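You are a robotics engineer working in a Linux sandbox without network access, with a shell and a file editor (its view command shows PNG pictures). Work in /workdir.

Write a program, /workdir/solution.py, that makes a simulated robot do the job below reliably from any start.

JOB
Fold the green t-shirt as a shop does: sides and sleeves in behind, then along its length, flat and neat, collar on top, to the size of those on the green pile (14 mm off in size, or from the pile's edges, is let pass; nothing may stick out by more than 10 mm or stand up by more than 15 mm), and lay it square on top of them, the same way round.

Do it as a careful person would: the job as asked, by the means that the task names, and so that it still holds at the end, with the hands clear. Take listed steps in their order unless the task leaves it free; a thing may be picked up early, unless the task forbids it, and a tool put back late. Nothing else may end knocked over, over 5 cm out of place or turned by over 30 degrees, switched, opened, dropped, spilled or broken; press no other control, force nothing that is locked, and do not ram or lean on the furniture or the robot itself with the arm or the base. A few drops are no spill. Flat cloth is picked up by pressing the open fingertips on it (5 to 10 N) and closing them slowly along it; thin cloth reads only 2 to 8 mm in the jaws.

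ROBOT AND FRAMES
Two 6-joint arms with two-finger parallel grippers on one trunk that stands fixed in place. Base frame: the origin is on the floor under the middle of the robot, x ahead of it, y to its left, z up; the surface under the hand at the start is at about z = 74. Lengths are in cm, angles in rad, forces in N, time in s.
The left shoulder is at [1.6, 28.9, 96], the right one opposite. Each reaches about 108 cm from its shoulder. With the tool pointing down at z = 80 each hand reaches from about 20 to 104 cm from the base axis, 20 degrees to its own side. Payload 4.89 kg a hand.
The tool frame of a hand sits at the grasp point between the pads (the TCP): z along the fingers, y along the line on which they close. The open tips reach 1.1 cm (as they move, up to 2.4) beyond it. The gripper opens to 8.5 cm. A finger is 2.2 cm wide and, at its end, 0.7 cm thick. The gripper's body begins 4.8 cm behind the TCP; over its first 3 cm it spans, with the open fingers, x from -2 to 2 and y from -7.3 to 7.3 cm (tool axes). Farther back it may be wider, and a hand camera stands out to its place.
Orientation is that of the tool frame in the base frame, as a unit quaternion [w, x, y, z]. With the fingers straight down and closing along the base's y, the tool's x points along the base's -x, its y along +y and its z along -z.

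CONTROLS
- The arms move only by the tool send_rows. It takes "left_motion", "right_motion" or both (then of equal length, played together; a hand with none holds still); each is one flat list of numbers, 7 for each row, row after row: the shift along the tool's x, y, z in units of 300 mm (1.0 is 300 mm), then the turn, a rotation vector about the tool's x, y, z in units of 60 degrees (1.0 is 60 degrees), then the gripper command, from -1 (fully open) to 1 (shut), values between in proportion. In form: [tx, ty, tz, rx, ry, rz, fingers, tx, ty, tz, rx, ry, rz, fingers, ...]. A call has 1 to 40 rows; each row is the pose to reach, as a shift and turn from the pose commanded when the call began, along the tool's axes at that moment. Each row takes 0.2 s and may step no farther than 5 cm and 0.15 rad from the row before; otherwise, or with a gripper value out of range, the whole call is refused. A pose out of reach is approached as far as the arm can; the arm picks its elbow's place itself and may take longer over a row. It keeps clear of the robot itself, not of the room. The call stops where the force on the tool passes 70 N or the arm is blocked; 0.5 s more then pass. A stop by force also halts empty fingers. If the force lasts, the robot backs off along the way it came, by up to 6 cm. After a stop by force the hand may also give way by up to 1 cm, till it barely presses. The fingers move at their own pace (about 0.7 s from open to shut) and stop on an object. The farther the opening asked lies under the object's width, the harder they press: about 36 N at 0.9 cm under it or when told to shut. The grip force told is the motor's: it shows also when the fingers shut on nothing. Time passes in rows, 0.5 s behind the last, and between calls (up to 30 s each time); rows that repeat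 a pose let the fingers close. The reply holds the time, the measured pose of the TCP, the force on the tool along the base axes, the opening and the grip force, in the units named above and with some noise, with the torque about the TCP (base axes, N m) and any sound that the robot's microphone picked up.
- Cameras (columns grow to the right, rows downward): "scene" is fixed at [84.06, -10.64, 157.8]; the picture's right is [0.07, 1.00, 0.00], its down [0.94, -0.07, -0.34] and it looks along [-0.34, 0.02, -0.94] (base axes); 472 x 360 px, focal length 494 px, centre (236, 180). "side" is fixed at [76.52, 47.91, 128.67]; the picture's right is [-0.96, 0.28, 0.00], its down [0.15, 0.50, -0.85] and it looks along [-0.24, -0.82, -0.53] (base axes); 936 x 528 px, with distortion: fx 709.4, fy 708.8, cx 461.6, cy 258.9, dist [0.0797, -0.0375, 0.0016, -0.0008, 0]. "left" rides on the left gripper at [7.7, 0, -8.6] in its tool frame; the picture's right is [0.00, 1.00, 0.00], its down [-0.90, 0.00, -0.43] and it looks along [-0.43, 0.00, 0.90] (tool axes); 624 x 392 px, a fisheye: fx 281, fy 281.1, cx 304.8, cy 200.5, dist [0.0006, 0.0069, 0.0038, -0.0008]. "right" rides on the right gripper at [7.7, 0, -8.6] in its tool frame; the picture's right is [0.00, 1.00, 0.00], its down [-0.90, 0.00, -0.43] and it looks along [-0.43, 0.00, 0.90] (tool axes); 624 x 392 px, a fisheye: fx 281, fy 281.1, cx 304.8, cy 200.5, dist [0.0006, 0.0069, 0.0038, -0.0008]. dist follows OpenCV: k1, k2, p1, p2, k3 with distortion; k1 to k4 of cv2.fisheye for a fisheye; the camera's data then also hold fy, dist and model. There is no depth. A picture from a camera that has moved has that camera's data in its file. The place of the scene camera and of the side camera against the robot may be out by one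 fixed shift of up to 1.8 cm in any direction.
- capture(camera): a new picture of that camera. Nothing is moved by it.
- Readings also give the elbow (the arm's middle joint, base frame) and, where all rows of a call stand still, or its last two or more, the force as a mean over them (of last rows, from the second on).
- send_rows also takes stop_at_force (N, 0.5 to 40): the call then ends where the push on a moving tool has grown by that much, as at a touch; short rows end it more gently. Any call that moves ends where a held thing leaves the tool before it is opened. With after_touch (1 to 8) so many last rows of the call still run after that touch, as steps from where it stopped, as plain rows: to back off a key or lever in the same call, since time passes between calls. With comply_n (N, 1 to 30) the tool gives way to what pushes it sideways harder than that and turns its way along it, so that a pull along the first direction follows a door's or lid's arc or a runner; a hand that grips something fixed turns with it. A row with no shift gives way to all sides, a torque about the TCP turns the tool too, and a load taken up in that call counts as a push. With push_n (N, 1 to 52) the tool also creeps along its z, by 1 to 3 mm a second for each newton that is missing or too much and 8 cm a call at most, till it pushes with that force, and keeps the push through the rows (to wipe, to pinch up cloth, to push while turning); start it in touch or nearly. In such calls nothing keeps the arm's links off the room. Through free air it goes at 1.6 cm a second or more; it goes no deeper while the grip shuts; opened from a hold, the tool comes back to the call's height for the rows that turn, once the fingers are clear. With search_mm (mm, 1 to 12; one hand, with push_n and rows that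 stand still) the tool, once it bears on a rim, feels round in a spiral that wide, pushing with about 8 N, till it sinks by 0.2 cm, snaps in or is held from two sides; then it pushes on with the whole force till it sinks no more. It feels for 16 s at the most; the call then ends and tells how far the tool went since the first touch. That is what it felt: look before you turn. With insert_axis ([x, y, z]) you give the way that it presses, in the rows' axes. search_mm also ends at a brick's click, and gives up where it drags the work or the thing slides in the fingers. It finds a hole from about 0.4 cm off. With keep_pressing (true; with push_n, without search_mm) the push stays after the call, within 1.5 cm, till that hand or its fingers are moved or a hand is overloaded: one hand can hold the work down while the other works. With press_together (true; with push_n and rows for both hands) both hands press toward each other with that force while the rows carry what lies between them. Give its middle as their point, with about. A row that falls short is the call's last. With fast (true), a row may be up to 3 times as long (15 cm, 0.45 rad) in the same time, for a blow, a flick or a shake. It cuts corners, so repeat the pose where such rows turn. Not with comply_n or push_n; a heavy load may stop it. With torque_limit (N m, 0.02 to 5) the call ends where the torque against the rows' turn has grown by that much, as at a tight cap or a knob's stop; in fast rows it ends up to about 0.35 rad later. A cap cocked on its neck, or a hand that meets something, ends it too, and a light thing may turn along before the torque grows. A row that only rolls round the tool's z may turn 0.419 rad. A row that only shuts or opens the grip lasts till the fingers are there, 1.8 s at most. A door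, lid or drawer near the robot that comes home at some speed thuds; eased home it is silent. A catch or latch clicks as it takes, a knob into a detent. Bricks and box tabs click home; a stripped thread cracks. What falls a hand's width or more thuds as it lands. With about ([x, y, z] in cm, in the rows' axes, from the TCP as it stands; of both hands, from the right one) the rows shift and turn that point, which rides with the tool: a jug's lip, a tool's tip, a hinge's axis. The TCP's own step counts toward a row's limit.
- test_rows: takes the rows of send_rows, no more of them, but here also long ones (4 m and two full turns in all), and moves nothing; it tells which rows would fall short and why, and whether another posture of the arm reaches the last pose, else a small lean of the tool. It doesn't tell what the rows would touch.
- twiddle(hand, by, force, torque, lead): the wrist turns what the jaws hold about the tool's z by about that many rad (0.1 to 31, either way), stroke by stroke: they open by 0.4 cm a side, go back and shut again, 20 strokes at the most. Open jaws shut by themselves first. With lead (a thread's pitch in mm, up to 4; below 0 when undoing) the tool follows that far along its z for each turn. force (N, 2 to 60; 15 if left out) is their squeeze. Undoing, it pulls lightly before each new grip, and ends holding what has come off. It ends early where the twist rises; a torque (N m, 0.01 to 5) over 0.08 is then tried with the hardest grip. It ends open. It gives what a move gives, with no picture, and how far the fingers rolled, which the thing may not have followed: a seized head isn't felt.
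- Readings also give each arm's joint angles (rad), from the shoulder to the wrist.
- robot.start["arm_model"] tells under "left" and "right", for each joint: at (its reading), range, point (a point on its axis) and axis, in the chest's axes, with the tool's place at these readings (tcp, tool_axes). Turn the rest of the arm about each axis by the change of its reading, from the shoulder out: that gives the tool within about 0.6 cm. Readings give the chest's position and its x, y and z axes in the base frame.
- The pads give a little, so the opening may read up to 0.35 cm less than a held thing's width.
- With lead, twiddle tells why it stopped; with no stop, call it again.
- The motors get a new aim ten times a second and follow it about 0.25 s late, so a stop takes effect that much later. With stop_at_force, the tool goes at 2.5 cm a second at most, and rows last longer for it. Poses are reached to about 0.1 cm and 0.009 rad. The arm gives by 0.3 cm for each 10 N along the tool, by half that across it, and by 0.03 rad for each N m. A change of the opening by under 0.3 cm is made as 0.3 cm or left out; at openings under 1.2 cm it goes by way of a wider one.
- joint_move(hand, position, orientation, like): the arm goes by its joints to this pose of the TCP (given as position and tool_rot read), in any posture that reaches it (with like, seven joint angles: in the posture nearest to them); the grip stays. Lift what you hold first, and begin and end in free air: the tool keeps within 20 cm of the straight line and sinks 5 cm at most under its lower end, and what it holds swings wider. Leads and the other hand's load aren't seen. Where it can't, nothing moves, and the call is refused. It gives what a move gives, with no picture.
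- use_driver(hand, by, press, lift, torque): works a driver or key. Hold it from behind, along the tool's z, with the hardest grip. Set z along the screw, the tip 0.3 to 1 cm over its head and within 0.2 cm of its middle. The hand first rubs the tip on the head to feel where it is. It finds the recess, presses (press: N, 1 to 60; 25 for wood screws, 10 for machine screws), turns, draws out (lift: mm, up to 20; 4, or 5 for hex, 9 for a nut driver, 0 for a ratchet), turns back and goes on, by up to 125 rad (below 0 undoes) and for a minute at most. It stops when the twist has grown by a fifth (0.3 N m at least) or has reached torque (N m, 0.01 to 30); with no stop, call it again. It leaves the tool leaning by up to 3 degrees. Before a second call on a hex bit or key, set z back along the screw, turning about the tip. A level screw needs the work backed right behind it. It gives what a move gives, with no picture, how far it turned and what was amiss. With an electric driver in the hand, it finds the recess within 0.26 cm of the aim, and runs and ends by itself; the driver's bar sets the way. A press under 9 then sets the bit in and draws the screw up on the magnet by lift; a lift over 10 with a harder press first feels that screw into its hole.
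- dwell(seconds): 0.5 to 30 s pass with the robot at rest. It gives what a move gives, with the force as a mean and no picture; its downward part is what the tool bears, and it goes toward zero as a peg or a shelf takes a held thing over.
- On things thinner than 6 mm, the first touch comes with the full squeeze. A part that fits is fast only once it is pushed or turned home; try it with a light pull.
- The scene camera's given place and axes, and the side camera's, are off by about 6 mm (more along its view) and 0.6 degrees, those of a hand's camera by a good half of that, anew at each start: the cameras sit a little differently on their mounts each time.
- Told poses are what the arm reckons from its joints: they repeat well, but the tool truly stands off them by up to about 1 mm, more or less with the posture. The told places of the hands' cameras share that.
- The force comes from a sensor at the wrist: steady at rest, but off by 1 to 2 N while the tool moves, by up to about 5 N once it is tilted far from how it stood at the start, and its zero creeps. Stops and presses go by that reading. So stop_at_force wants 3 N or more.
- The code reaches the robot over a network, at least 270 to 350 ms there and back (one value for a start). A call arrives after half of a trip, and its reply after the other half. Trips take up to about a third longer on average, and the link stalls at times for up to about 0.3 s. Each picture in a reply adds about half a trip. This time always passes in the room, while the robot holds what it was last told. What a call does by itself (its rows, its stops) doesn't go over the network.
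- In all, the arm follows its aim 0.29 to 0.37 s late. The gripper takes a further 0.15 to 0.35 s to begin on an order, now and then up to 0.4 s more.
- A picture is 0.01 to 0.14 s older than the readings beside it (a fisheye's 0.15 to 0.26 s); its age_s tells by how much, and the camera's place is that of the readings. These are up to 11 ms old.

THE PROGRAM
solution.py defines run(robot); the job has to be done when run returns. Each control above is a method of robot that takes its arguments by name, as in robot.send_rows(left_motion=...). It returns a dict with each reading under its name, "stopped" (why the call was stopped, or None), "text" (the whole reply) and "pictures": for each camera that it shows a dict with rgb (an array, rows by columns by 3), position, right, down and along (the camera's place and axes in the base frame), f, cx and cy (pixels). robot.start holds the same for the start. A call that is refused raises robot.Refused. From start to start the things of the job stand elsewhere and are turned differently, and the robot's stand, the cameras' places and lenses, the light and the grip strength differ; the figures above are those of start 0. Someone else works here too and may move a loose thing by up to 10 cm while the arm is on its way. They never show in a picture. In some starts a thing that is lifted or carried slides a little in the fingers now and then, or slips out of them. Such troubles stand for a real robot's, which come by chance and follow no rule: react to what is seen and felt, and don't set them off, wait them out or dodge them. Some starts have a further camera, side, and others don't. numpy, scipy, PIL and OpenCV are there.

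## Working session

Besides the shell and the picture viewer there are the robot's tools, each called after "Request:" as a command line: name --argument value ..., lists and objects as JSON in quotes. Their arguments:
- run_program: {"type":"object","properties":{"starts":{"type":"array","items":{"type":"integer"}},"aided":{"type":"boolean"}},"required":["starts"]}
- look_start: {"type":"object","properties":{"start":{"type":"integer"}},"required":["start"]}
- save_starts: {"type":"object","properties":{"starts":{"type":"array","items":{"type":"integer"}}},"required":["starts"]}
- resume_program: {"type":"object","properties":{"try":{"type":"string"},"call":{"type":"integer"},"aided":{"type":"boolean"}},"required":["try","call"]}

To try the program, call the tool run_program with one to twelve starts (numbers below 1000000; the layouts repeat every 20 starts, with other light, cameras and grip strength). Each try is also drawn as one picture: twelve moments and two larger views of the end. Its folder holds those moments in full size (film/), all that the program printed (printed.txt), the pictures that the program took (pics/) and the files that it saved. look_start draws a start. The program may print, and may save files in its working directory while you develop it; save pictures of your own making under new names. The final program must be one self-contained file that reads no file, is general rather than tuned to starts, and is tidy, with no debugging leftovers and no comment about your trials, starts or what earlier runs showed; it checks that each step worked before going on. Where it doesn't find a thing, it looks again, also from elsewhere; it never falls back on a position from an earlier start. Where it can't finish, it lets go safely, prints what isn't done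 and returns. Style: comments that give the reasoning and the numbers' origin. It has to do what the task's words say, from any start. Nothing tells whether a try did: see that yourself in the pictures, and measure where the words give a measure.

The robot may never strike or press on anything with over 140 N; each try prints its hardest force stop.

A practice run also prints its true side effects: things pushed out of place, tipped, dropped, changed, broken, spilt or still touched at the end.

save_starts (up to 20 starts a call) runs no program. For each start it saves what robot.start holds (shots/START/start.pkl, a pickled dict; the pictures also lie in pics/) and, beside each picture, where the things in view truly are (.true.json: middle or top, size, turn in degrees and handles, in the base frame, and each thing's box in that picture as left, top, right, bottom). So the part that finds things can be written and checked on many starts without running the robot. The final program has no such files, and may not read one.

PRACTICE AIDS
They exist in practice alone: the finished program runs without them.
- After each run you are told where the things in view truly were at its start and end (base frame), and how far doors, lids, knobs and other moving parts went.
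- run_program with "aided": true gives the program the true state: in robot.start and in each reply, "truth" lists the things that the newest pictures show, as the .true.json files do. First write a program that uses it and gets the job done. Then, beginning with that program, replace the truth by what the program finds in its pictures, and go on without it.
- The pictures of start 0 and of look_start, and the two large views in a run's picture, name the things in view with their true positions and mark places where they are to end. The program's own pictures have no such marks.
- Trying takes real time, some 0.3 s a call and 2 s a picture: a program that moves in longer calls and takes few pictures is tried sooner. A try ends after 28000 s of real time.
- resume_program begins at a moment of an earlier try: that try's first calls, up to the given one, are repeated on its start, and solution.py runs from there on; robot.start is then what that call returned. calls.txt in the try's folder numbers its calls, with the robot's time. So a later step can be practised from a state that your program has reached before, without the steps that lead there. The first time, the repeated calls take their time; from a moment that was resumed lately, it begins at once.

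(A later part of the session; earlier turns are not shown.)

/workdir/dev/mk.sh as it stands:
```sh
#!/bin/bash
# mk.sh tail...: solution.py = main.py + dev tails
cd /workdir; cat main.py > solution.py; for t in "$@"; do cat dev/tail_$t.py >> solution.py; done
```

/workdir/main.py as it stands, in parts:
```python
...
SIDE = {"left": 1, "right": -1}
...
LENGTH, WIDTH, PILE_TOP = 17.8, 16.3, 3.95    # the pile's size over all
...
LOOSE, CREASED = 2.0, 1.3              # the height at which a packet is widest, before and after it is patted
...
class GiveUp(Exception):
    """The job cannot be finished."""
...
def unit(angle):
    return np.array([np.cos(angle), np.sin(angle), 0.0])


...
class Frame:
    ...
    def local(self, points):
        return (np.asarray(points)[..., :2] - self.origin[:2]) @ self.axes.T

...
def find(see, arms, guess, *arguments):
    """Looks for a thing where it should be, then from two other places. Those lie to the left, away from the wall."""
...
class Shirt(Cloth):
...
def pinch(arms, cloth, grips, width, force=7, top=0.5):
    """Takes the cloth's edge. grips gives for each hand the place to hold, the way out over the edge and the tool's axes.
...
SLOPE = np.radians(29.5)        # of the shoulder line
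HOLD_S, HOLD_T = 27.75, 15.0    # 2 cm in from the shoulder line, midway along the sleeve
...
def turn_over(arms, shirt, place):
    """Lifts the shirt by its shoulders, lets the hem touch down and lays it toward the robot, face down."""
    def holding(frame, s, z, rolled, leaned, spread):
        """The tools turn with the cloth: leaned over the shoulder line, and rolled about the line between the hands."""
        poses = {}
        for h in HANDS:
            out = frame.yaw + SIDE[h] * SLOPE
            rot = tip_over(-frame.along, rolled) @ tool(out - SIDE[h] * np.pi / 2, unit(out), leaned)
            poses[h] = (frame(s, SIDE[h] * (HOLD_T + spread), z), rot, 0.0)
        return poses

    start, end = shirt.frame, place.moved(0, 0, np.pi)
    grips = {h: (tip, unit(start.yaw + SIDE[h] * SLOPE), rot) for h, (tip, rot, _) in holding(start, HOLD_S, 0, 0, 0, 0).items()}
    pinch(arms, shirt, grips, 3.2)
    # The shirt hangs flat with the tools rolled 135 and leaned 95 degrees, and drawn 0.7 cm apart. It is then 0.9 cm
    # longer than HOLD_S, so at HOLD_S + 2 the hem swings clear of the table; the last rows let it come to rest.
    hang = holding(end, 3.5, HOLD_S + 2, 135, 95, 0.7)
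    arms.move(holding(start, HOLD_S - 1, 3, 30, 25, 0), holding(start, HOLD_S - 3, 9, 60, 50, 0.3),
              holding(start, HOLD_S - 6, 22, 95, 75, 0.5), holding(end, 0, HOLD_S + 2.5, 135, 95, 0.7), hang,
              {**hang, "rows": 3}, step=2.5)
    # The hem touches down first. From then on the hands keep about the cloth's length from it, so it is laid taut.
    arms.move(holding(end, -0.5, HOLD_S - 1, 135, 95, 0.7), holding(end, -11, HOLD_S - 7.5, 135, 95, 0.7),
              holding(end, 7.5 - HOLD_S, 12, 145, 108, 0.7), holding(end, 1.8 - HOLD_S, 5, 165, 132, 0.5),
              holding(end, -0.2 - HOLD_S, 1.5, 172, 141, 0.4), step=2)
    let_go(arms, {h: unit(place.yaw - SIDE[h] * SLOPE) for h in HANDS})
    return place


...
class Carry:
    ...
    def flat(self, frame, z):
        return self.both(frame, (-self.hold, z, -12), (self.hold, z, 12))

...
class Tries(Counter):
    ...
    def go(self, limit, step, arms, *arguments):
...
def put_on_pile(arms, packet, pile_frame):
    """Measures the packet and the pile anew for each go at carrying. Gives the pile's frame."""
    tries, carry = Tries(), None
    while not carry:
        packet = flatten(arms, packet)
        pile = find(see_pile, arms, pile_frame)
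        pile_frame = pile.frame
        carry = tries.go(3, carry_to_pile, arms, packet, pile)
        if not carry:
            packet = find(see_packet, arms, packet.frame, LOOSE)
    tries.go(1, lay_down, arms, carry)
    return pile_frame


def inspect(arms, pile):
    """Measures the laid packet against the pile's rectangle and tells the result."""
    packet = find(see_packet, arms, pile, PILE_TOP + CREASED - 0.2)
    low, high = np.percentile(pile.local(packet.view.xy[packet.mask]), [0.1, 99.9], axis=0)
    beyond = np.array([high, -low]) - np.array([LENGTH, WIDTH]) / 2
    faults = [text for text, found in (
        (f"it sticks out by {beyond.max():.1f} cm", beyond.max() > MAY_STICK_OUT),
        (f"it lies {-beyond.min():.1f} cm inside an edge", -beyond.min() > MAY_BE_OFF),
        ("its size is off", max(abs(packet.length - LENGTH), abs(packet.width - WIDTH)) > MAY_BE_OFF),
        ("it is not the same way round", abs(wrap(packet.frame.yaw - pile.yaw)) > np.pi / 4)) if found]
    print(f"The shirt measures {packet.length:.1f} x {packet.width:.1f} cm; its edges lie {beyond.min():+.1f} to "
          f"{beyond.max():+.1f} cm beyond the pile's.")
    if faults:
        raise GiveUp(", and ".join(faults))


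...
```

```bash
cd /workdir; grep -n "def pat" -A18 dev/main_087.py; grep -n "def lay_down" -A22 dev/main_087.py; grep -n "def run" -B45 -A25 dev/main_087.py | tail -90
```

```text
189:    def paths(self, ways, step):
190-        """Each hand's pose for every row: at most step cm and 0.14 rad apart, within the limits of send_rows."""
191-        now = {h: self.pose[h] for h in HANDS if h in ways[0]}
192-        paths = {h: [] for h in now}
193-        for way in ways:
194-            spin = {h: Rotation.from_matrix(now[h][1].T @ way[h][1]).as_rotvec() for h in now}
195-            rows = max(max(np.linalg.norm(way[h][0] - now[h][0]) / step, np.linalg.norm(spin[h]) / 0.14) for h in now)
196-            rows = max(int(np.ceil(rows - 1e-6)), way.get("rows", 1))
197-            for h, (tip, rot, jaw) in now.items():
198-                paths[h] += [(tip + f * (way[h][0] - tip), rot @ Rotation.from_rotvec(f * spin[h]).as_matrix(),
199-                              jaw + f * (way[h][2] - jaw)) for f in np.arange(1, rows + 1) / rows]
200-                now[h] = paths[h][-1]
201-        return paths
202-
203-    def rehearse(self, paths):
204-        """The least gap between the two arms along these paths, and the most by which a pose is out of reach."""
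205-        angles = {h: np.array(self.reply[h + "_joint angles"])[self.models[h].moving] for h in HANDS}
206-        balls = {h: self.models[h].balls(angles[h], self.pose[h][2]) for h in HANDS}
207-        gap, miss = np.inf, 0.0
--
389:    def patch(self, place, barred=False):
390-        """The green patch that has most of itself within 10 cm of a place."""
391-        labels, _ = ndimage.label(self.green & ~np.asarray(barred))
392-        near = labels[(np.linalg.norm(self.xy - place[:2], axis=-1) < 10) & (labels > 0)]
393-        if len(near) * self.cell ** 2 < 20:
394-            raise Trouble("no cloth is seen where it was expected")
395-        return labels == np.bincount(near).argmax()
396-
397-    def rim(self, mask):
398-        """Points along a patch's border where that is against the table, and not against the robot or the unseen."""
399-        border = (mask & ndimage.binary_dilation(~self.green)) | (~self.green & ndimage.binary_dilation(mask))
400-        return self.xy[border & ndimage.binary_dilation(self.table, iterations=self.cells(0.8))
401-                       & ndimage.binary_erosion(self.seen, iterations=self.cells(0.4))]
402-
403-    def match(self, mask, polygon):
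404-        """The frame in which a polygon covers most of a mask and has least of it in a band of 2 cm around it."""
405-        grid, reach = 0.5, int((np.linalg.norm(polygon - polygon.mean(0), axis=1).max() + 3) / 0.5)
406-        small = cv2.resize(mask.astype(np.float32), None, fx=self.cell / grid, fy=self.cell / grid, interpolation=cv2.INTER_AREA)
407-        small, best = np.pad(small, reach), (-np.inf, None)
--
678:def pat(arms, frame, z, lean):
679-    """Creases the folds of a packet that lies at the height z with the open fingertips, which takes 1 cm off its loops.
680-
681-    The stack gives to about 0.6 cm; aiming 0.4 cm lower makes some 10 N.
682-    """
683-    def at(s, t, height, rows=1):
684-        return over_packet(frame, s, t, z + height, lean, rows)
685-
686-    spots = [(-2.7, 6.4), (-0.3, 6.4), (2.0, 6.4), (1.2, 2), (1.2, -2), (2.0, -6.4), (-0.3, -6.4), (-2.7, -6.4), (-2.9, -2), (-2.9, 2)]
687-    arms.travel({"right": at(*spots[0], 7)["right"]})
688-    for s, t in spots:
689-        arms.move(at(s, t, 4.4), at(s, t, 4.4), at(s, t, 0.2, 2), at(s, t, 0.2, 2))
690-        arms.move(at(s, t, 4.4))
691-    arms.move(at(0, 0, 9))
692-
693-
694-# ---------------------------------------------------------------- the steps
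695-
696-SLOPE = np.radians(29.5)        # of the shoulder line
876:def lay_down(arms, carry, pile, hold):
877-    """The left hand lets go and leaves to its side. The right one lays the rest down and draws off as the edge unrolls."""
878-    def left(t, z, lean, rows=1):
879-        return {"left": carry.pose("left", pile, t + carry.short, PILE_TOP + z, lean, 2.2), "rows": rows}
880-
881-    def right(t, z, lean, jaw=0.0, rows=1):
882-        return {"right": carry.pose("right", pile, t, PILE_TOP + z, lean, jaw), "rows": rows}
883-
884-    arms.move(left(6.2, 2.25, 52, 2), left(6.2, 2.25, 52, 2), left(9.5, 4, 48), left(20, 14, 30), step=2.5)
885-    end = -hold - 0.75 + 0.15 * min(carry.short, 3)
886-    arms.move(right(-3.3, 5.55, WALL_LEAN), right(end + 0.4, 3, 28), right(end, 1.2, 28), step=1)
887-    arms.move(right(end - 1, 2, 28, 4, 4), right(end - 1, 2, 28, 4, 2), right(end - 1.3, 6, 28, 4), right(end + 2, 14, 28, 4), step=2.5)
888-
889-
890-# ---------------------------------------------------------------- the job
891-
892-class Tries(Counter):
893-    """Counts the goes at each step. A step that breaks off is let go of, so that the next look can decide anew."""
894-
895-    def go(self, limit, step, arms, *arguments):
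896-        self[step] += 1
897-        if self[step] > limit:
898-            raise GiveUp(f"{step.__name__.replace('_', ' ')} did not work in {limit} goes")
909-    tries = Tries()
910-    while True:
911-        shirt = see_shirt(arms, frame, pile)
912-        frame = shirt.frame
913-        if shirt.likeness < 0.75:
914-            raise GiveUp("the shirt lies crumpled")
915-        if shirt.face_up:
916-            frame = tries.go(4, turn_over, arms, shirt, choose_place(pile, others)) or frame
917-        elif not shirt.sides_in and shirt.collar - shirt.hem < SHIRT_LENGTH - 0.6 and tries[smooth] < 2:
918-            tries.go(2, smooth, arms, shirt)
919-        elif shirt.sides_in < 2:
920-            tries.go(6, fold_side, arms, shirt, -1 if shirt.sides_in else 1)
921-        elif packet := tries.go(3, fold_length, arms, shirt):
922-            return packet
923-
924-
925-def flatten(arms, frame):
926-    """Sees that the collar lies flat, and creases the folds."""
927-    tries = Tries()
928-    packet = see_packet(arms, frame, 2.0)
929-    while tries[stroke_collar] < 2 and (packet.length < 16.8 or np.ptp(packet.collar_tips()) > 0.7):
930-        tries.go(2, stroke_collar, arms, packet.frame)
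931-        packet = see_packet(arms, packet.frame, 2.0)
932-    tries.go(1, pat, arms, packet.frame, 0, 0)
933-    return packet.frame
934-
935-
936-def move_to_pile(arms, frame, pile_frame):
937-    """Measures the packet and the pile anew for each go at carrying. Gives the pile's frame."""
938-    tries = Tries()
939-    while True:
940-        packet = see_packet(arms, frame, 1.3)
941-        pile = see_pile(arms, pile_frame)
942-        frame, pile_frame = packet.frame, pile.frame
943-        if tries.go(4, carry_to_pile, arms, packet, pile) is pile_frame:
944-            return pile_frame
945-
946-
947-def square_up(arms, pile):
948-    view, mask, _ = see_folded(arms, pile.origin, PILE_TOP + 1.1)
949-    packet, st = Packet(view, mask, pile), pile.local(view.xy[mask])
950-    low, high = np.percentile(st, [0.1, 99.9], axis=0)
951-    log("  laid", low, high, np.degrees(wrap(packet.frame.yaw - pile.yaw)))
952-
953-
954:def run(robot):
955-    arms = Arms(robot)
956-    try:
957-        shirt, pile, others = survey(arms)
958-        packet = flatten(arms, fold(arms, shirt, pile, others))
959-        pile = move_to_pile(arms, packet, pile)
960-        square_up(arms, pile)
961-        pat(arms, pile, PILE_TOP, WALL_LEAN)
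962-        square_up(arms, pile)
963-    except (GiveUp, Trouble, robot.Refused) as reason:
964-        print("The shirt is not folded and on the pile:", reason)
965-    withdraw(arms)
```

```bash
cd /workdir; cat > /tmp/p.py <<'EOF'
s=open('/workdir/main.py').read()
def rep(a,b):
    global s
    assert s.count(a)==1,(s.count(a),a)
    s=s.replace(a,b)
rep('''    grips = {h: (tip, unit(start.yaw + SIDE[h] * SLOPE), rot) for h, (tip, rot, _) in holding(start, HOLD_S, 0, 0, 0, 0).items()}
    pinch(arms, shirt, grips, 3.2)
''','''    flat = holding(start, HOLD_S, 0, 0, 0, 0)
    pinch(arms, shirt, {h: (tip, unit(start.yaw + SIDE[h] * SLOPE), rot) for h, (tip, rot, _) in flat.items()}, 3.2)
''')
rep('''    tries.go(1, lay_down, arms, carry)
    return pile_frame
''','''    tries.go(1, lay_down, arms, carry)
    laid = find(see_packet, arms, pile_frame, PILE_TOP + CREASED)
    if np.linalg.norm(pile_frame.local(laid.frame.origin)) > WIDTH / 4:
        raise GiveUp("it has come down beside the pile's middle")
    return pile_frame
''')
rep("PILE_TOP + CREASED - 0.2)","PILE_TOP + CREASED)")
open('/workdir/main.py','w').write(s)
EOF
python3 /tmp/p.py; awk 'length>128{print FILENAME": "FNR": "length}' main.py; dev/mk.sh; time OMP_NUM_THREADS=1 python3 dev/fake.py | cut -c1-260
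```

```text
0 calls 126 t 283 cpu 8 gap 1.3 table 3.1 ymin -60.5 ik 0.05 |  The shirt measures 17.8 x 16.0 cm; its edges lie -0.5 to +0.1 cm beyond the pile's.
1 calls 126 t 279 cpu 7 gap 1.3 table 3.9 ymin -50.4 ik 0.05 |  The shirt measures 17.8 x 16.0 cm; its edges lie -0.5 to +0.1 cm beyond the pile's.
2 calls 126 t 280 cpu 7 gap 1.3 table 3.9 ymin -51.7 ik 0.05 |  The shirt measures 17.7 x 16.0 cm; its edges lie -0.5 to +0.1 cm beyond the pile's.
3 calls 126 t 282 cpu 7 gap 1.6 table 3.9 ymin -47.0 ik 0.05 |  The shirt measures 17.8 x 16.0 cm; its edges lie -0.5 to +0.1 cm beyond the pile's.
4 calls 126 t 280 cpu 7 gap 1.3 table 3.9 ymin -50.3 ik 0.05 |  The shirt measures 17.8 x 16.0 cm; its edges lie -0.5 to +0.1 cm beyond the pile's.
5 calls 126 t 279 cpu 7 gap 1.3 table 3.9 ymin -50.6 ik 0.05 |  The shirt measures 17.8 x 16.0 cm; its edges lie -0.5 to +0.1 cm beyond the pile's.
6 calls 126 t 280 cpu 7 gap 1.3 table 3.9 ymin -50.8 ik 0.05 |  The shirt measures 17.7 x 16.0 cm; its edges lie -0.5 to +0.1 cm beyond the pile's.
7 calls 126 t 280 cpu 7 gap 1.3 table 3.9 ymin -55.4 ik 0.05 | pat 3.7 The shirt measures 17.7 x 16.0 cm; its edges lie -0.5 to +0.1 cm beyond the pile's.
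8 calls 126 t 279 cpu 7 gap 1.3 table 3.9 ymin -50.6 ik 0.05 |  The shirt measures 17.7 x 16.0 cm; its edges lie -0.5 to +0.1 cm beyond the pile's.
9 calls 126 t 280 cpu 7 gap 1.3 table 3.9 ymin -53.9 ik 0.05 | pat 4.0 The shirt measures 17.7 x 16.0 cm; its edges lie -0.5 to +0.1 cm beyond the pile's.
10 calls 126 t 278 cpu 7 gap 1.3 table 3.9 ymin -49.4 ik 0.05 |  The shirt measures 17.8 x 16.1 cm; its edges lie -0.5 to +0.2 cm beyond the pile's.
11 calls 126 t 280 cpu 7 gap 1.3 table 3.9 ymin -51.1 ik 0.05 |  The shirt measures 17.8 x 16.1 cm; its edges lie -0.5 to +0.1 cm beyond the pile's.
12 calls 126 t 280 cpu 7 gap 1.3 table 3.9 ymin -53.9 ik 0.05 | pat 3.9 The shirt measures 17.8 x 16.0 cm; its edges lie -0.5 to +0.1 cm beyond the pile's.
13 calls 126 t 279 cpu 7 gap 1.3 table 3.9 ymin -50.6 ik 0.05 |  The shirt measures 17.8 x 16.0 cm; its edges lie -0.5 to +0.2 cm beyond the pile's.
14 calls 126 t 280 cpu 7 gap 1.3 table 3.9 ymin -49.4 ik 0.05 |  The shirt measures 17.8 x 16.0 cm; its edges lie -0.5 to +0.1 cm beyond the pile's.
15 calls 126 t 280 cpu 7 gap 1.3 table 3.9 ymin -52.1 ik 0.05 |  The shirt measures 17.7 x 16.0 cm; its edges lie -0.5 to +0.1 cm beyond the pile's.
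16 calls 126 t 282 cpu 7 gap 1.3 table 3.9 ymin -56.0 ik 0.05 |  The shirt measures 17.8 x 16.0 cm; its edges lie -0.5 to +0.1 cm beyond the pile's.
17 calls 126 t 279 cpu 7 gap 1.3 table 3.9 ymin -51.1 ik 0.05 |  The shirt measures 17.7 x 16.0 cm; its edges lie -0.5 to +0.1 cm beyond the pile's.
18 calls 126 t 279 cpu 7 gap 1.3 table 3.9 ymin -48.2 ik 0.05 |  The shirt measures 17.8 x 16.1 cm; its edges lie -0.4 to +0.2 cm beyond the pile's.
19 calls 126 t 282 cpu 7 gap 1.4 table 3.9 ymin -51.7 ik 0.05 |  The shirt measures 17.8 x 16.1 cm; its edges lie -0.4 to +0.1 cm beyond the pile's.
real	1m14.406s
user	2m19.060s
sys	0m7.406s
```

```bash
cd /workdir; cp main.py dev/main_088.py; cmp main.py solution.py
```

```text
(no output)
```

Request:
run_program --starts '[100,103,107,112,114,109,101,102,105,116]'

```text
start 100: the program ran to its end; ended at 281 s after 140 calls; force stops 0; side effects: none; picture: runs/088_start100/film.png
truly, at the start (base frame, cm): green t-shirt middle [75.6, -7.5, 74.2], its own corners (two of the hem, then the upper outer ends) [[56.2, 4.4, 74.2], [58.6, -22.4, 74.4], [86.1, -27.5, 74.3], [82.5, 14.1, 74.3]], the middle of its top edge [91.6, -6.1, 74.2], 100% lying open; duster middle [71.2, 28.1, 75.8], its own corners [[68.7, 39.2, 74.5], [70.5, 29.6, 74.1], [80.1, 19.6, 74.8], [65.1, 30.9, 74.3]], 25% lying open; folded green t-shirt middle [72.5, -46.5, 77.0], turned -114.0 degrees; folded green t-shirt middle [72.2, -46.4, 75.0], turned -117.0 degrees
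truly, at the end (base frame, cm): green t-shirt middle [72.4, -44.8, 79.0], its own corners (two of the hem, then the upper outer ends) [[80.6, -44.7, 79.0], [77.2, -50.1, 78.9], [76.1, -42.6, 79.4], [73.3, -50.3, 79.0]], the middle of its top edge [80.5, -48.1, 78.2], 29% lying open; duster middle [71.2, 28.1, 75.8], its own corners [[68.7, 39.2, 74.5], [70.5, 29.6, 74.1], [80.1, 19.6, 74.8], [65.1, 30.9, 74.3]], 25% lying open; folded green t-shirt middle [72.5, -46.5, 77.0], turned -114.0 degrees; folded green t-shirt middle [72.2, -46.4, 75.0], turned -117.0 degrees
The shirt measures 17.9 x 16.7 cm; its edges lie -0.8 to +1.2 cm beyond the pile's.
The shirt does not lie folded and square on the pile: it sticks out by 1.2 cm

start 103: the program ran to its end; ended at 345 s after 164 calls; force stops 1, the hardest at 70 N; side effects: none; picture: runs/088_start103/film.png
truly, at the start (base frame, cm): green t-shirt middle [67.7, 3.4, 74.2], its own corners (two of the hem, then the upper outer ends) [[49.3, 16.6, 74.2], [49.6, -10.3, 74.4], [76.7, -17.4, 74.3], [76.2, 24.4, 74.3]], the middle of its top edge [83.7, 3.6, 74.2], 100% lying open; folded green t-shirt middle [45.8, -27.3, 77.0], turned -73.0 degrees; folded green t-shirt middle [45.4, -26.5, 75.0], turned -75.0 degrees; duster middle [61.2, 38.0, 75.8], its own corners [[58.7, 49.2, 74.5], [60.5, 39.5, 74.1], [70.2, 29.5, 74.8], [55.1, 40.9, 74.3]], 25% lying open
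truly, at the end (base frame, cm): green t-shirt middle [45.2, -27.9, 79.0], its own corners (two of the hem, then the upper outer ends) [[52.2, -22.8, 79.0], [53.3, -28.6, 79.0], [45.9, -24.0, 79.5], [48.6, -31.8, 79.0]], the middle of its top edge [53.2, -24.9, 78.8], 28% lying open; folded green t-shirt middle [45.8, -27.3, 77.0], turned -73.0 degrees; folded green t-shirt middle [45.4, -26.5, 75.0], turned -75.0 degrees; duster middle [61.2, 38.0, 75.8], its own corners [[58.7, 49.2, 74.5], [60.5, 39.5, 74.1], [70.2, 29.5, 74.8], [55.1, 40.9, 74.3]], 25% lying open
Broke off 'stroke collar': stopped in row 26 (left hand): the force on the tool passed its limit at 70 N (the readings are from after the stop); the commanded pose is now the measured one
The shirt measures 17.7 x 15.7 cm; its edges lie -0.7 to +0.1 cm beyond the pile's.

start 107: the program ran to its end; ended at 291 s after 140 calls; force stops 0; side effects: none; picture: runs/088_start107/film.png
truly, at the start (base frame, cm): green t-shirt middle [69.1, 1.4, 74.2], its own corners (two of the hem, then the upper outer ends) [[52.8, 17.2, 74.2], [49.3, -9.5, 74.4], [75.0, -20.4, 74.3], [80.5, 21.0, 74.3]], the middle of its top edge [85.0, -0.7, 74.2], 100% lying open; folded green t-shirt middle [64.3, -40.4, 77.0], turned -63.0 degrees; folded green t-shirt middle [63.7, -39.8, 75.0], turned -66.0 degrees; duster middle [61.2, 38.0, 75.8], its own corners [[58.7, 49.2, 74.5], [60.5, 39.5, 74.1], [70.2, 29.5, 74.8], [55.1, 40.9, 74.3]], 25% lying open
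truly, at the end (base frame, cm): green t-shirt middle [63.3, -39.7, 79.0], its own corners (two of the hem, then the upper outer ends) [[68.9, -33.5, 79.0], [71.9, -39.3, 79.0], [62.6, -34.8, 79.9], [67.2, -41.4, 79.0]], the middle of its top edge [71.2, -36.4, 78.7], 29% lying open; duster middle [61.2, 38.0, 75.8], its own corners [[58.7, 49.2, 74.5], [60.5, 39.5, 74.1], [70.2, 29.5, 74.8], [55.1, 40.9, 74.3]], 25% lying open; folded green t-shirt middle [64.3, -40.4, 77.0], turned -63.0 degrees; folded green t-shirt middle [63.7, -39.8, 75.0], turned -66.0 degrees
The shirt measures 17.6 x 16.1 cm; its edges lie -0.7 to +0.7 cm beyond the pile's.

start 112: the program ran to its end; ended at 282 s after 140 calls; force stops 0; side effects: none; picture: runs/088_start112/film.png
truly, at the start (base frame, cm): green t-shirt middle [63.3, -2.5, 74.2], its own corners (two of the hem, then the upper outer ends) [[45.4, 11.4, 74.2], [44.8, -15.6, 74.4], [71.5, -23.6, 74.3], [72.5, 18.2, 74.3]], the middle of its top edge [79.3, -2.9, 74.2], 100% lying open; folded green t-shirt middle [55.4, -39.1, 77.0], turned -112.0 degrees; folded green t-shirt middle [55.1, -39.1, 75.0], turned -115.0 degrees; duster middle [61.2, 38.0, 75.8], its own corners [[58.7, 49.2, 74.5], [60.5, 39.5, 74.1], [70.2, 29.5, 74.8], [55.1, 40.9, 74.3]], 25% lying open
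truly, at the end (base frame, cm): green t-shirt middle [55.1, -38.6, 79.0], its own corners (two of the hem, then the upper outer ends) [[62.9, -39.3, 79.0], [60.5, -44.6, 79.0], [58.3, -34.6, 79.4], [56.8, -43.5, 79.0]], the middle of its top edge [63.2, -42.0, 78.4], 29% lying open; folded green t-shirt middle [55.4, -39.1, 77.0], turned -112.0 degrees; folded green t-shirt middle [55.1, -39.1, 75.0], turned -115.0 degrees; duster middle [61.2, 38.0, 75.8], its own corners [[58.7, 49.2, 74.5], [60.5, 39.5, 74.1], [70.2, 29.5, 74.8], [55.1, 40.9, 74.3]], 25% lying open
The shirt measures 17.8 x 15.7 cm; its edges lie -0.2 to +0.3 cm beyond the pile's.

start 114: the program ran to its end; ended at 282 s after 140 calls; force stops 0; side effects: none; picture: runs/088_start114/film.png
truly, at the start (base frame, cm): green t-shirt middle [68.0, 3.3, 74.2], its own corners (two of the hem, then the upper outer ends) [[49.3, 16.2, 74.2], [50.2, -10.7, 74.4], [77.4, -17.3, 74.3], [76.1, 24.4, 74.3]], the middle of its top edge [84.0, 3.8, 74.2], 100% lying open; duster middle [61.2, 38.0, 75.8], its own corners [[58.7, 49.2, 74.5], [60.5, 39.5, 74.1], [70.2, 29.5, 74.8], [55.1, 40.9, 74.3]], 25% lying open; folded green t-shirt middle [71.2, -33.3, 77.0], turned -111.0 degrees; folded green t-shirt middle [70.9, -33.3, 75.0], turned -114.0 degrees
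truly, at the end (base frame, cm): green t-shirt middle [70.5, -33.1, 79.0], its own corners (two of the hem, then the upper outer ends) [[78.5, -33.3, 79.0], [75.6, -39.2, 78.9], [73.6, -29.6, 79.5], [72.0, -38.0, 78.9]], the middle of its top edge [78.8, -36.3, 78.2], 29% lying open; duster middle [61.2, 38.0, 75.8], its own corners [[58.7, 49.2, 74.5], [60.5, 39.5, 74.1], [70.2, 29.5, 74.8], [55.1, 40.9, 74.3]], 25% lying open; folded green t-shirt middle [71.2, -33.2, 77.0], turned -111.0 degrees; folded green t-shirt middle [70.9, -33.3, 75.0], turned -114.0 degrees
The shirt measures 17.9 x 15.8 cm; its edges lie -0.3 to -0.0 cm beyond the pile's.

start 109: the program ran to its end; ended at 358 s after 160 calls; force stops 0; side effects: none; picture: runs/088_start109/film.png
truly, at the start (base frame, cm): green t-shirt middle [68.9, 2.0, 74.2], its own corners (two of the hem, then the upper outer ends) [[49.9, 14.4, 74.2], [51.5, -12.5, 74.4], [78.8, -18.3, 74.3], [76.4, 23.4, 74.3]], the middle of its top edge [84.9, 3.0, 74.2], 100% lying open; duster middle [61.2, 38.1, 75.8], its own corners [[58.7, 49.2, 74.5], [60.5, 39.6, 74.1], [70.1, 29.6, 74.8], [55.1, 40.9, 74.3]], 25% lying open; folded green t-shirt middle [60.8, -38.2, 77.0], turned -58.0 degrees; folded green t-shirt middle [60.2, -38.0, 75.0], turned -60.0 degrees
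truly, at the end (base frame, cm): green t-shirt middle [60.2, -38.7, 79.0], its own corners (two of the hem, then the upper outer ends) [[65.1, -32.3, 79.0], [67.1, -37.2, 78.9], [60.1, -34.6, 79.5], [65.5, -39.9, 79.0]], the middle of its top edge [67.4, -33.7, 78.4], 29% lying open; folded green t-shirt middle [60.8, -38.2, 77.0], turned -58.0 degrees; duster middle [61.2, 38.1, 75.8], its own corners [[58.7, 49.2, 74.5], [60.5, 39.6, 74.1], [70.1, 29.6, 74.8], [55.1, 40.9, 74.3]], 25% lying open; folded green t-shirt middle [60.2, -38.0, 75.0], turned -60.0 degrees
The shirt measures 17.9 x 15.7 cm; its edges lie -0.4 to +0.2 cm beyond the pile's.

start 101: the program ran to its end; ended at 287 s after 140 calls; force stops 0; side effects: none; picture: runs/088_start101/film.png
truly, at the start (base frame, cm): green t-shirt middle [68.5, -0.4, 74.2], its own corners (two of the hem, then the upper outer ends) [[52.3, 15.4, 74.2], [48.6, -11.2, 74.4], [74.3, -22.3, 74.3], [80.0, 19.1, 74.3]], the middle of its top edge [84.4, -2.6, 74.2], 100% lying open; folded green t-shirt middle [70.4, -34.8, 77.0], turned -77.0 degrees; folded green t-shirt middle [70.1, -34.0, 75.0], turned -80.0 degrees; duster middle [61.2, 38.0, 75.8], its own corners [[58.7, 49.2, 74.5], [60.5, 39.5, 74.1], [70.2, 29.5, 74.8], [55.1, 40.9, 74.3]], 25% lying open
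truly, at the end (base frame, cm): green t-shirt middle [69.8, -34.8, 79.0], its own corners (two of the hem, then the upper outer ends) [[76.4, -30.3, 78.9], [77.9, -36.6, 79.0], [70.9, -30.1, 79.7], [73.2, -37.1, 79.1]], the middle of its top edge [78.2, -33.3, 78.8], 29% lying open; duster middle [61.2, 38.0, 75.8], its own corners [[58.7, 49.2, 74.5], [60.5, 39.5, 74.1], [70.2, 29.5, 74.8], [55.1, 40.9, 74.3]], 25% lying open; folded green t-shirt middle [70.4, -34.8, 77.0], turned -77.0 degrees; folded green t-shirt middle [70.1, -34.0, 75.0], turned -80.0 degrees
The shirt measures 17.6 x 16.3 cm; its edges lie -0.4 to +0.2 cm beyond the pile's.

start 102: the program ran to its end; ended at 294 s after 140 calls; force stops 0; side effects: none; picture: runs/088_start102/film.png
truly, at the start (base frame, cm): green t-shirt middle [67.5, 0.4, 74.2], its own corners (two of the hem, then the upper outer ends) [[47.9, 11.9, 74.2], [50.8, -14.9, 74.4], [78.4, -19.4, 74.3], [74.0, 22.1, 74.3]], the middle of its top edge [83.5, 2.1, 74.2], 100% lying open; folded green t-shirt middle [48.6, -36.2, 77.0], turned -61.0 degrees; folded green t-shirt middle [48.1, -35.8, 75.0], turned -64.0 degrees; duster middle [61.2, 38.0, 75.8], its own corners [[58.7, 49.2, 74.5], [60.5, 39.5, 74.1], [70.2, 29.5, 74.8], [55.1, 40.9, 74.3]], 25% lying open
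truly, at the end (base frame, cm): green t-shirt middle [47.6, -35.8, 79.0], its own corners (two of the hem, then the upper outer ends) [[52.9, -29.8, 79.0], [55.6, -34.9, 79.0], [46.8, -31.0, 79.4], [52.1, -37.3, 78.9]], the middle of its top edge [55.4, -31.6, 78.4], 29% lying open; folded green t-shirt middle [48.6, -36.2, 77.0], turned -61.0 degrees; folded green t-shirt middle [48.1, -35.8, 75.0], turned -64.0 degrees; duster middle [61.2, 38.0, 75.8], its own corners [[58.7, 49.2, 74.5], [60.5, 39.5, 74.1], [70.2, 29.5, 74.8], [55.1, 40.9, 74.3]], 25% lying open
The shirt measures 17.6 x 15.9 cm; its edges lie -0.7 to +0.9 cm beyond the pile's.

start 105: the program ran to its end; ended at 281 s after 140 calls; force stops 0; side effects: none; picture: runs/088_start105/film.png
truly, at the start (base frame, cm): green t-shirt middle [60.2, 0.4, 74.2], its own corners (two of the hem, then the upper outer ends) [[44.2, 16.4, 74.2], [40.3, -10.2, 74.4], [65.8, -21.5, 74.3], [72.0, 19.8, 74.3]], the middle of its top edge [76.2, -2.0, 74.2], 100% lying open; folded green t-shirt middle [69.6, -34.6, 77.0], turned -69.0 degrees; folded green t-shirt middle [69.2, -33.9, 75.0], turned -72.0 degrees; duster middle [61.2, 38.0, 75.8], its own corners [[58.7, 49.2, 74.5], [60.5, 39.5, 74.1], [70.2, 29.5, 74.8], [55.1, 40.9, 74.3]], 25% lying open
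truly, at the end (base frame, cm): green t-shirt middle [68.6, -34.6, 79.0], its own corners (two of the hem, then the upper outer ends) [[75.1, -29.2, 79.0], [77.0, -35.1, 79.0], [68.7, -29.8, 79.5], [72.8, -36.2, 78.9]], the middle of its top edge [76.6, -31.8, 78.8], 29% lying open; duster middle [61.2, 38.0, 75.8], its own corners [[58.7, 49.2, 74.5], [60.5, 39.5, 74.1], [70.2, 29.5, 74.8], [55.1, 40.9, 74.3]], 25% lying open; folded green t-shirt middle [69.6, -34.6, 77.0], turned -69.0 degrees; folded green t-shirt middle [69.2, -33.9, 75.0], turned -72.0 degrees
The shirt measures 17.7 x 15.9 cm; its edges lie -0.4 to +0.4 cm beyond the pile's.

start 116: the program ran to its end; ended at 320 s after 159 calls; force stops 0; side effects: none; picture: runs/088_start116/film.png
truly, at the start (base frame, cm): green t-shirt middle [66.2, -11.4, 74.2], its own corners (two of the hem, then the upper outer ends) [[48.2, 2.4, 74.2], [47.7, -24.5, 74.4], [74.5, -32.5, 74.3], [75.3, 9.3, 74.3]], the middle of its top edge [82.2, -11.7, 74.2], 100% lying open; folded green t-shirt middle [46.9, -41.6, 77.0], turned -72.0 degrees; duster middle [61.2, 28.1, 75.8], its own corners [[58.7, 39.2, 74.5], [60.5, 29.6, 74.1], [70.1, 19.6, 74.8], [55.1, 30.9, 74.3]], 25% lying open; folded green t-shirt middle [46.5, -40.9, 75.0], turned -75.0 degrees
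truly, at the end (base frame, cm): green t-shirt middle [46.2, -41.9, 79.0], its own corners (two of the hem, then the upper outer ends) [[52.1, -37.1, 78.9], [53.2, -43.4, 78.9], [47.4, -38.2, 79.6], [50.1, -44.5, 79.0]], the middle of its top edge [54.6, -38.7, 78.5], 30% lying open; folded green t-shirt middle [46.9, -41.6, 77.0], turned -72.0 degrees; duster middle [61.2, 28.1, 75.8], its own corners [[58.7, 39.2, 74.5], [60.5, 29.6, 74.1], [70.1, 19.6, 74.8], [55.1, 30.9, 74.3]], 25% lying open; folded green t-shirt middle [46.5, -40.9, 75.0], turned -75.0 degrees
The shirt measures 18.2 x 16.1 cm; its edges lie -0.1 to +0.2 cm beyond the pile's.
```

```bash
cd /workdir; python3 dev/fin.py 088 330 5
```

```text
100 s -9.0 9.5 t 9.2 -8.1
101 s -9.2 8.5 t 8.4 -8.5
102 s -8.6 9.4 t 9.4 -7.6
103 s -9.3 8.2 t 7.2 -8.2
105 s -9.3 9.2 t 8.5 -8.5
107 s -8.2 9.1 t 8.6 -7.7
109 s -8.9 9.1 t 8.5 -8.1
112 s -8.1 9.6 t 8.9 -7.6
114 s -8.5 9.0 t 7.5 -8.1
116 s -8.9 9.5 t 8.5 -8.3
```

View /workdir/dev/s.png

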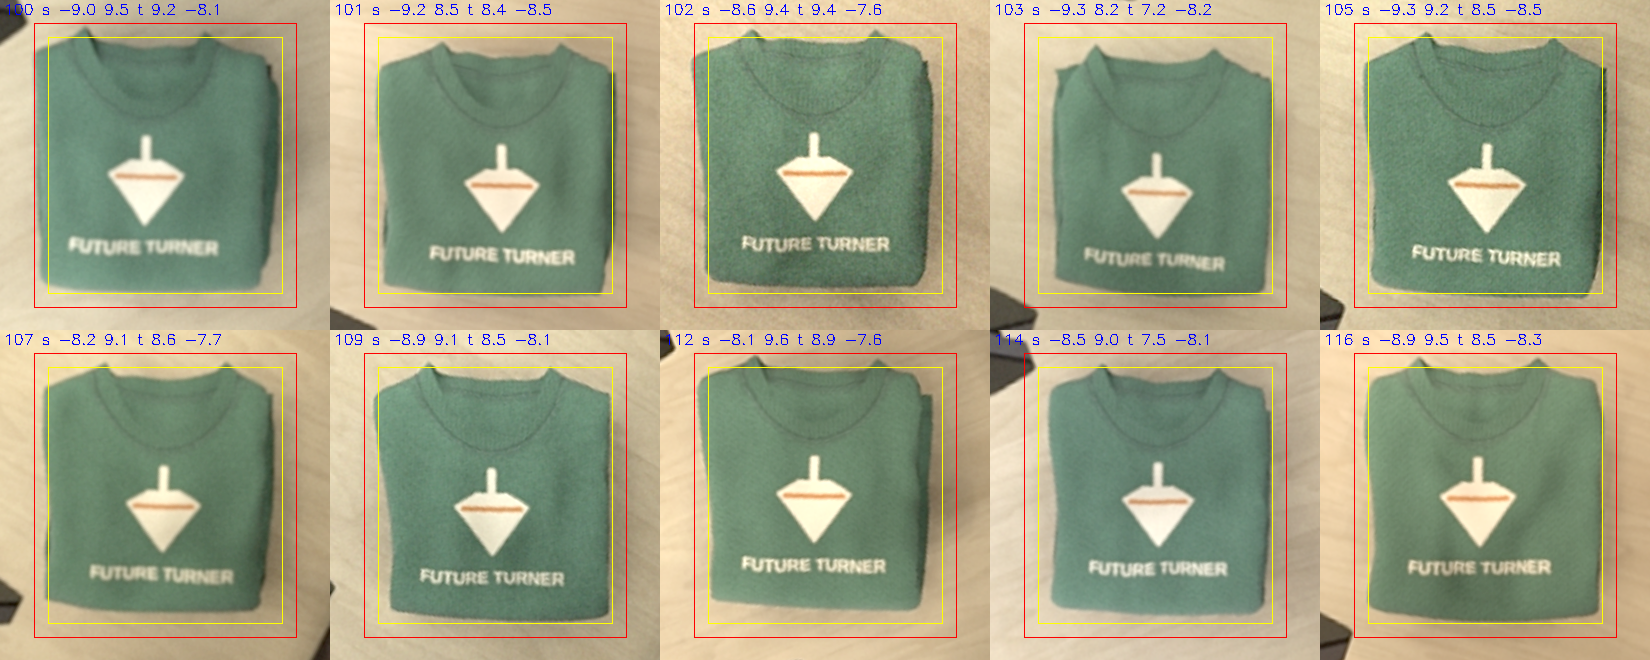

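```bash
cd /workdir; ls runs/088_start100/pics | head -40; sed -n 1,12p runs/088_start100/calls.txt | cut -c1-200; grep -n "def loadpic" -A14 dev/lib.py; grep -n "" runs/088_start103/calls.txt | sed -n 62,100p | cut -c1-150
```

```text
000_left.json
000_left.png
000_right.json
000_right.png
000_scene.json
000_scene.png
000_side.json
000_side.png
003_right.json
003_right.png
007_right.json
007_right.png
011_right.json
011_right.png
015_right.json
015_right.png
019_right.json
019_right.png
023_left.json
023_left.png
024_right.json
024_right.png
037_right.json
037_right.png
041_left.json
041_left.png
042_right.json
042_right.png
054_right.json
054_right.png
058_right.json
058_right.png
059_left.json
059_left.png
071_right.json
071_right.png
076_right.json
076_right.png
086_right.json
086_right.png
1 2.1 s send_rows
2 3.4 s send_rows
3 3.7 s capture
4 6.3 s send_rows
5 7.6 s send_rows
6 8.0 s capture
7 11.7 s send_rows
8 13.0 s send_rows
9 13.3 s capture
10 18.9 s send_rows
11 20.2 s send_rows
12 20.6 s capture
74:def loadpic(path):
75-    import json
76-    c=json.load(open(path[:-4]+'.json')); c['rgb']=cv2.imread(path)[:,:,::-1].copy()
77-    return c
78-def ortho2(c,z,o,yaw,ha,hb,res=0.1):
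79-    "picture up = direction yaw; returns image, centre o"
80-    a=np.arange(ha,-ha,-res); bb=np.arange(hb,-hb,-res)
81-    A,B=np.meshgrid(a,bb,indexing='ij')
82-    X=o[0]+A*np.cos(yaw)-B*np.sin(yaw); Y=o[1]+A*np.sin(yaw)+B*np.cos(yaw)
83-    uv=project(c,np.stack([X,Y,np.full_like(X,z)],-1)).astype(np.float32)
84-    return cv2.remap(np.ascontiguousarray(c['rgb']),uv[...,0],uv[...,1],cv2.INTER_CUBIC)
85-def grid(im,ha,hb,res,step=5):
86-    im=im.copy()
87-    for a in np.arange(-50,51,step):
88-        r=int(round((ha-a)/res)); c=int(round((hb-a)/res))
62:62 142.1 s send_rows
63:63 144.9 s send_rows
64:64 148.7 s send_rows
65:65 150.0 s send_rows
66:66 150.3 s capture
67:67 151.7 s send_rows
68:68 153.1 s send_rows
69:69 153.4 s capture
70:70 157.0 s send_rows
71:71 160.1 s send_rows
72:72 162.1 s send_rows
73:73 164.5 s send_rows
74:74 170.5 s send_rows
75:75 172.2 s send_rows
76:76 174.2 s send_rows
77:77 177.2 s send_rows
78:78 180.6 s send_rows
79:79 182.0 s send_rows
80:80 182.3 s capture
81:81 185.9 s send_rows
82:82 189.2 s send_rows
83:83 191.1 s send_rows
84:84 193.5 s send_rows
85:85 200.7 s send_rows
86:86 202.4 s send_rows
87:87 205.6 s send_rows
88:88 209.1 s send_rows
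89:89 210.4 s send_rows
90:90 210.8 s capture
91:91 212.8 s send_rows
92:92 214.9 s send_rows
93:93 216.1 s send_rows
94:94 218.3 s send_rows
95:95 219.5 s send_rows
96:96 221.6 s send_rows
97:97 222.8 s send_rows
98:98 225.0 s send_rows
99:99 226.1 s send_rows
100:100 228.3 s send_rows
```

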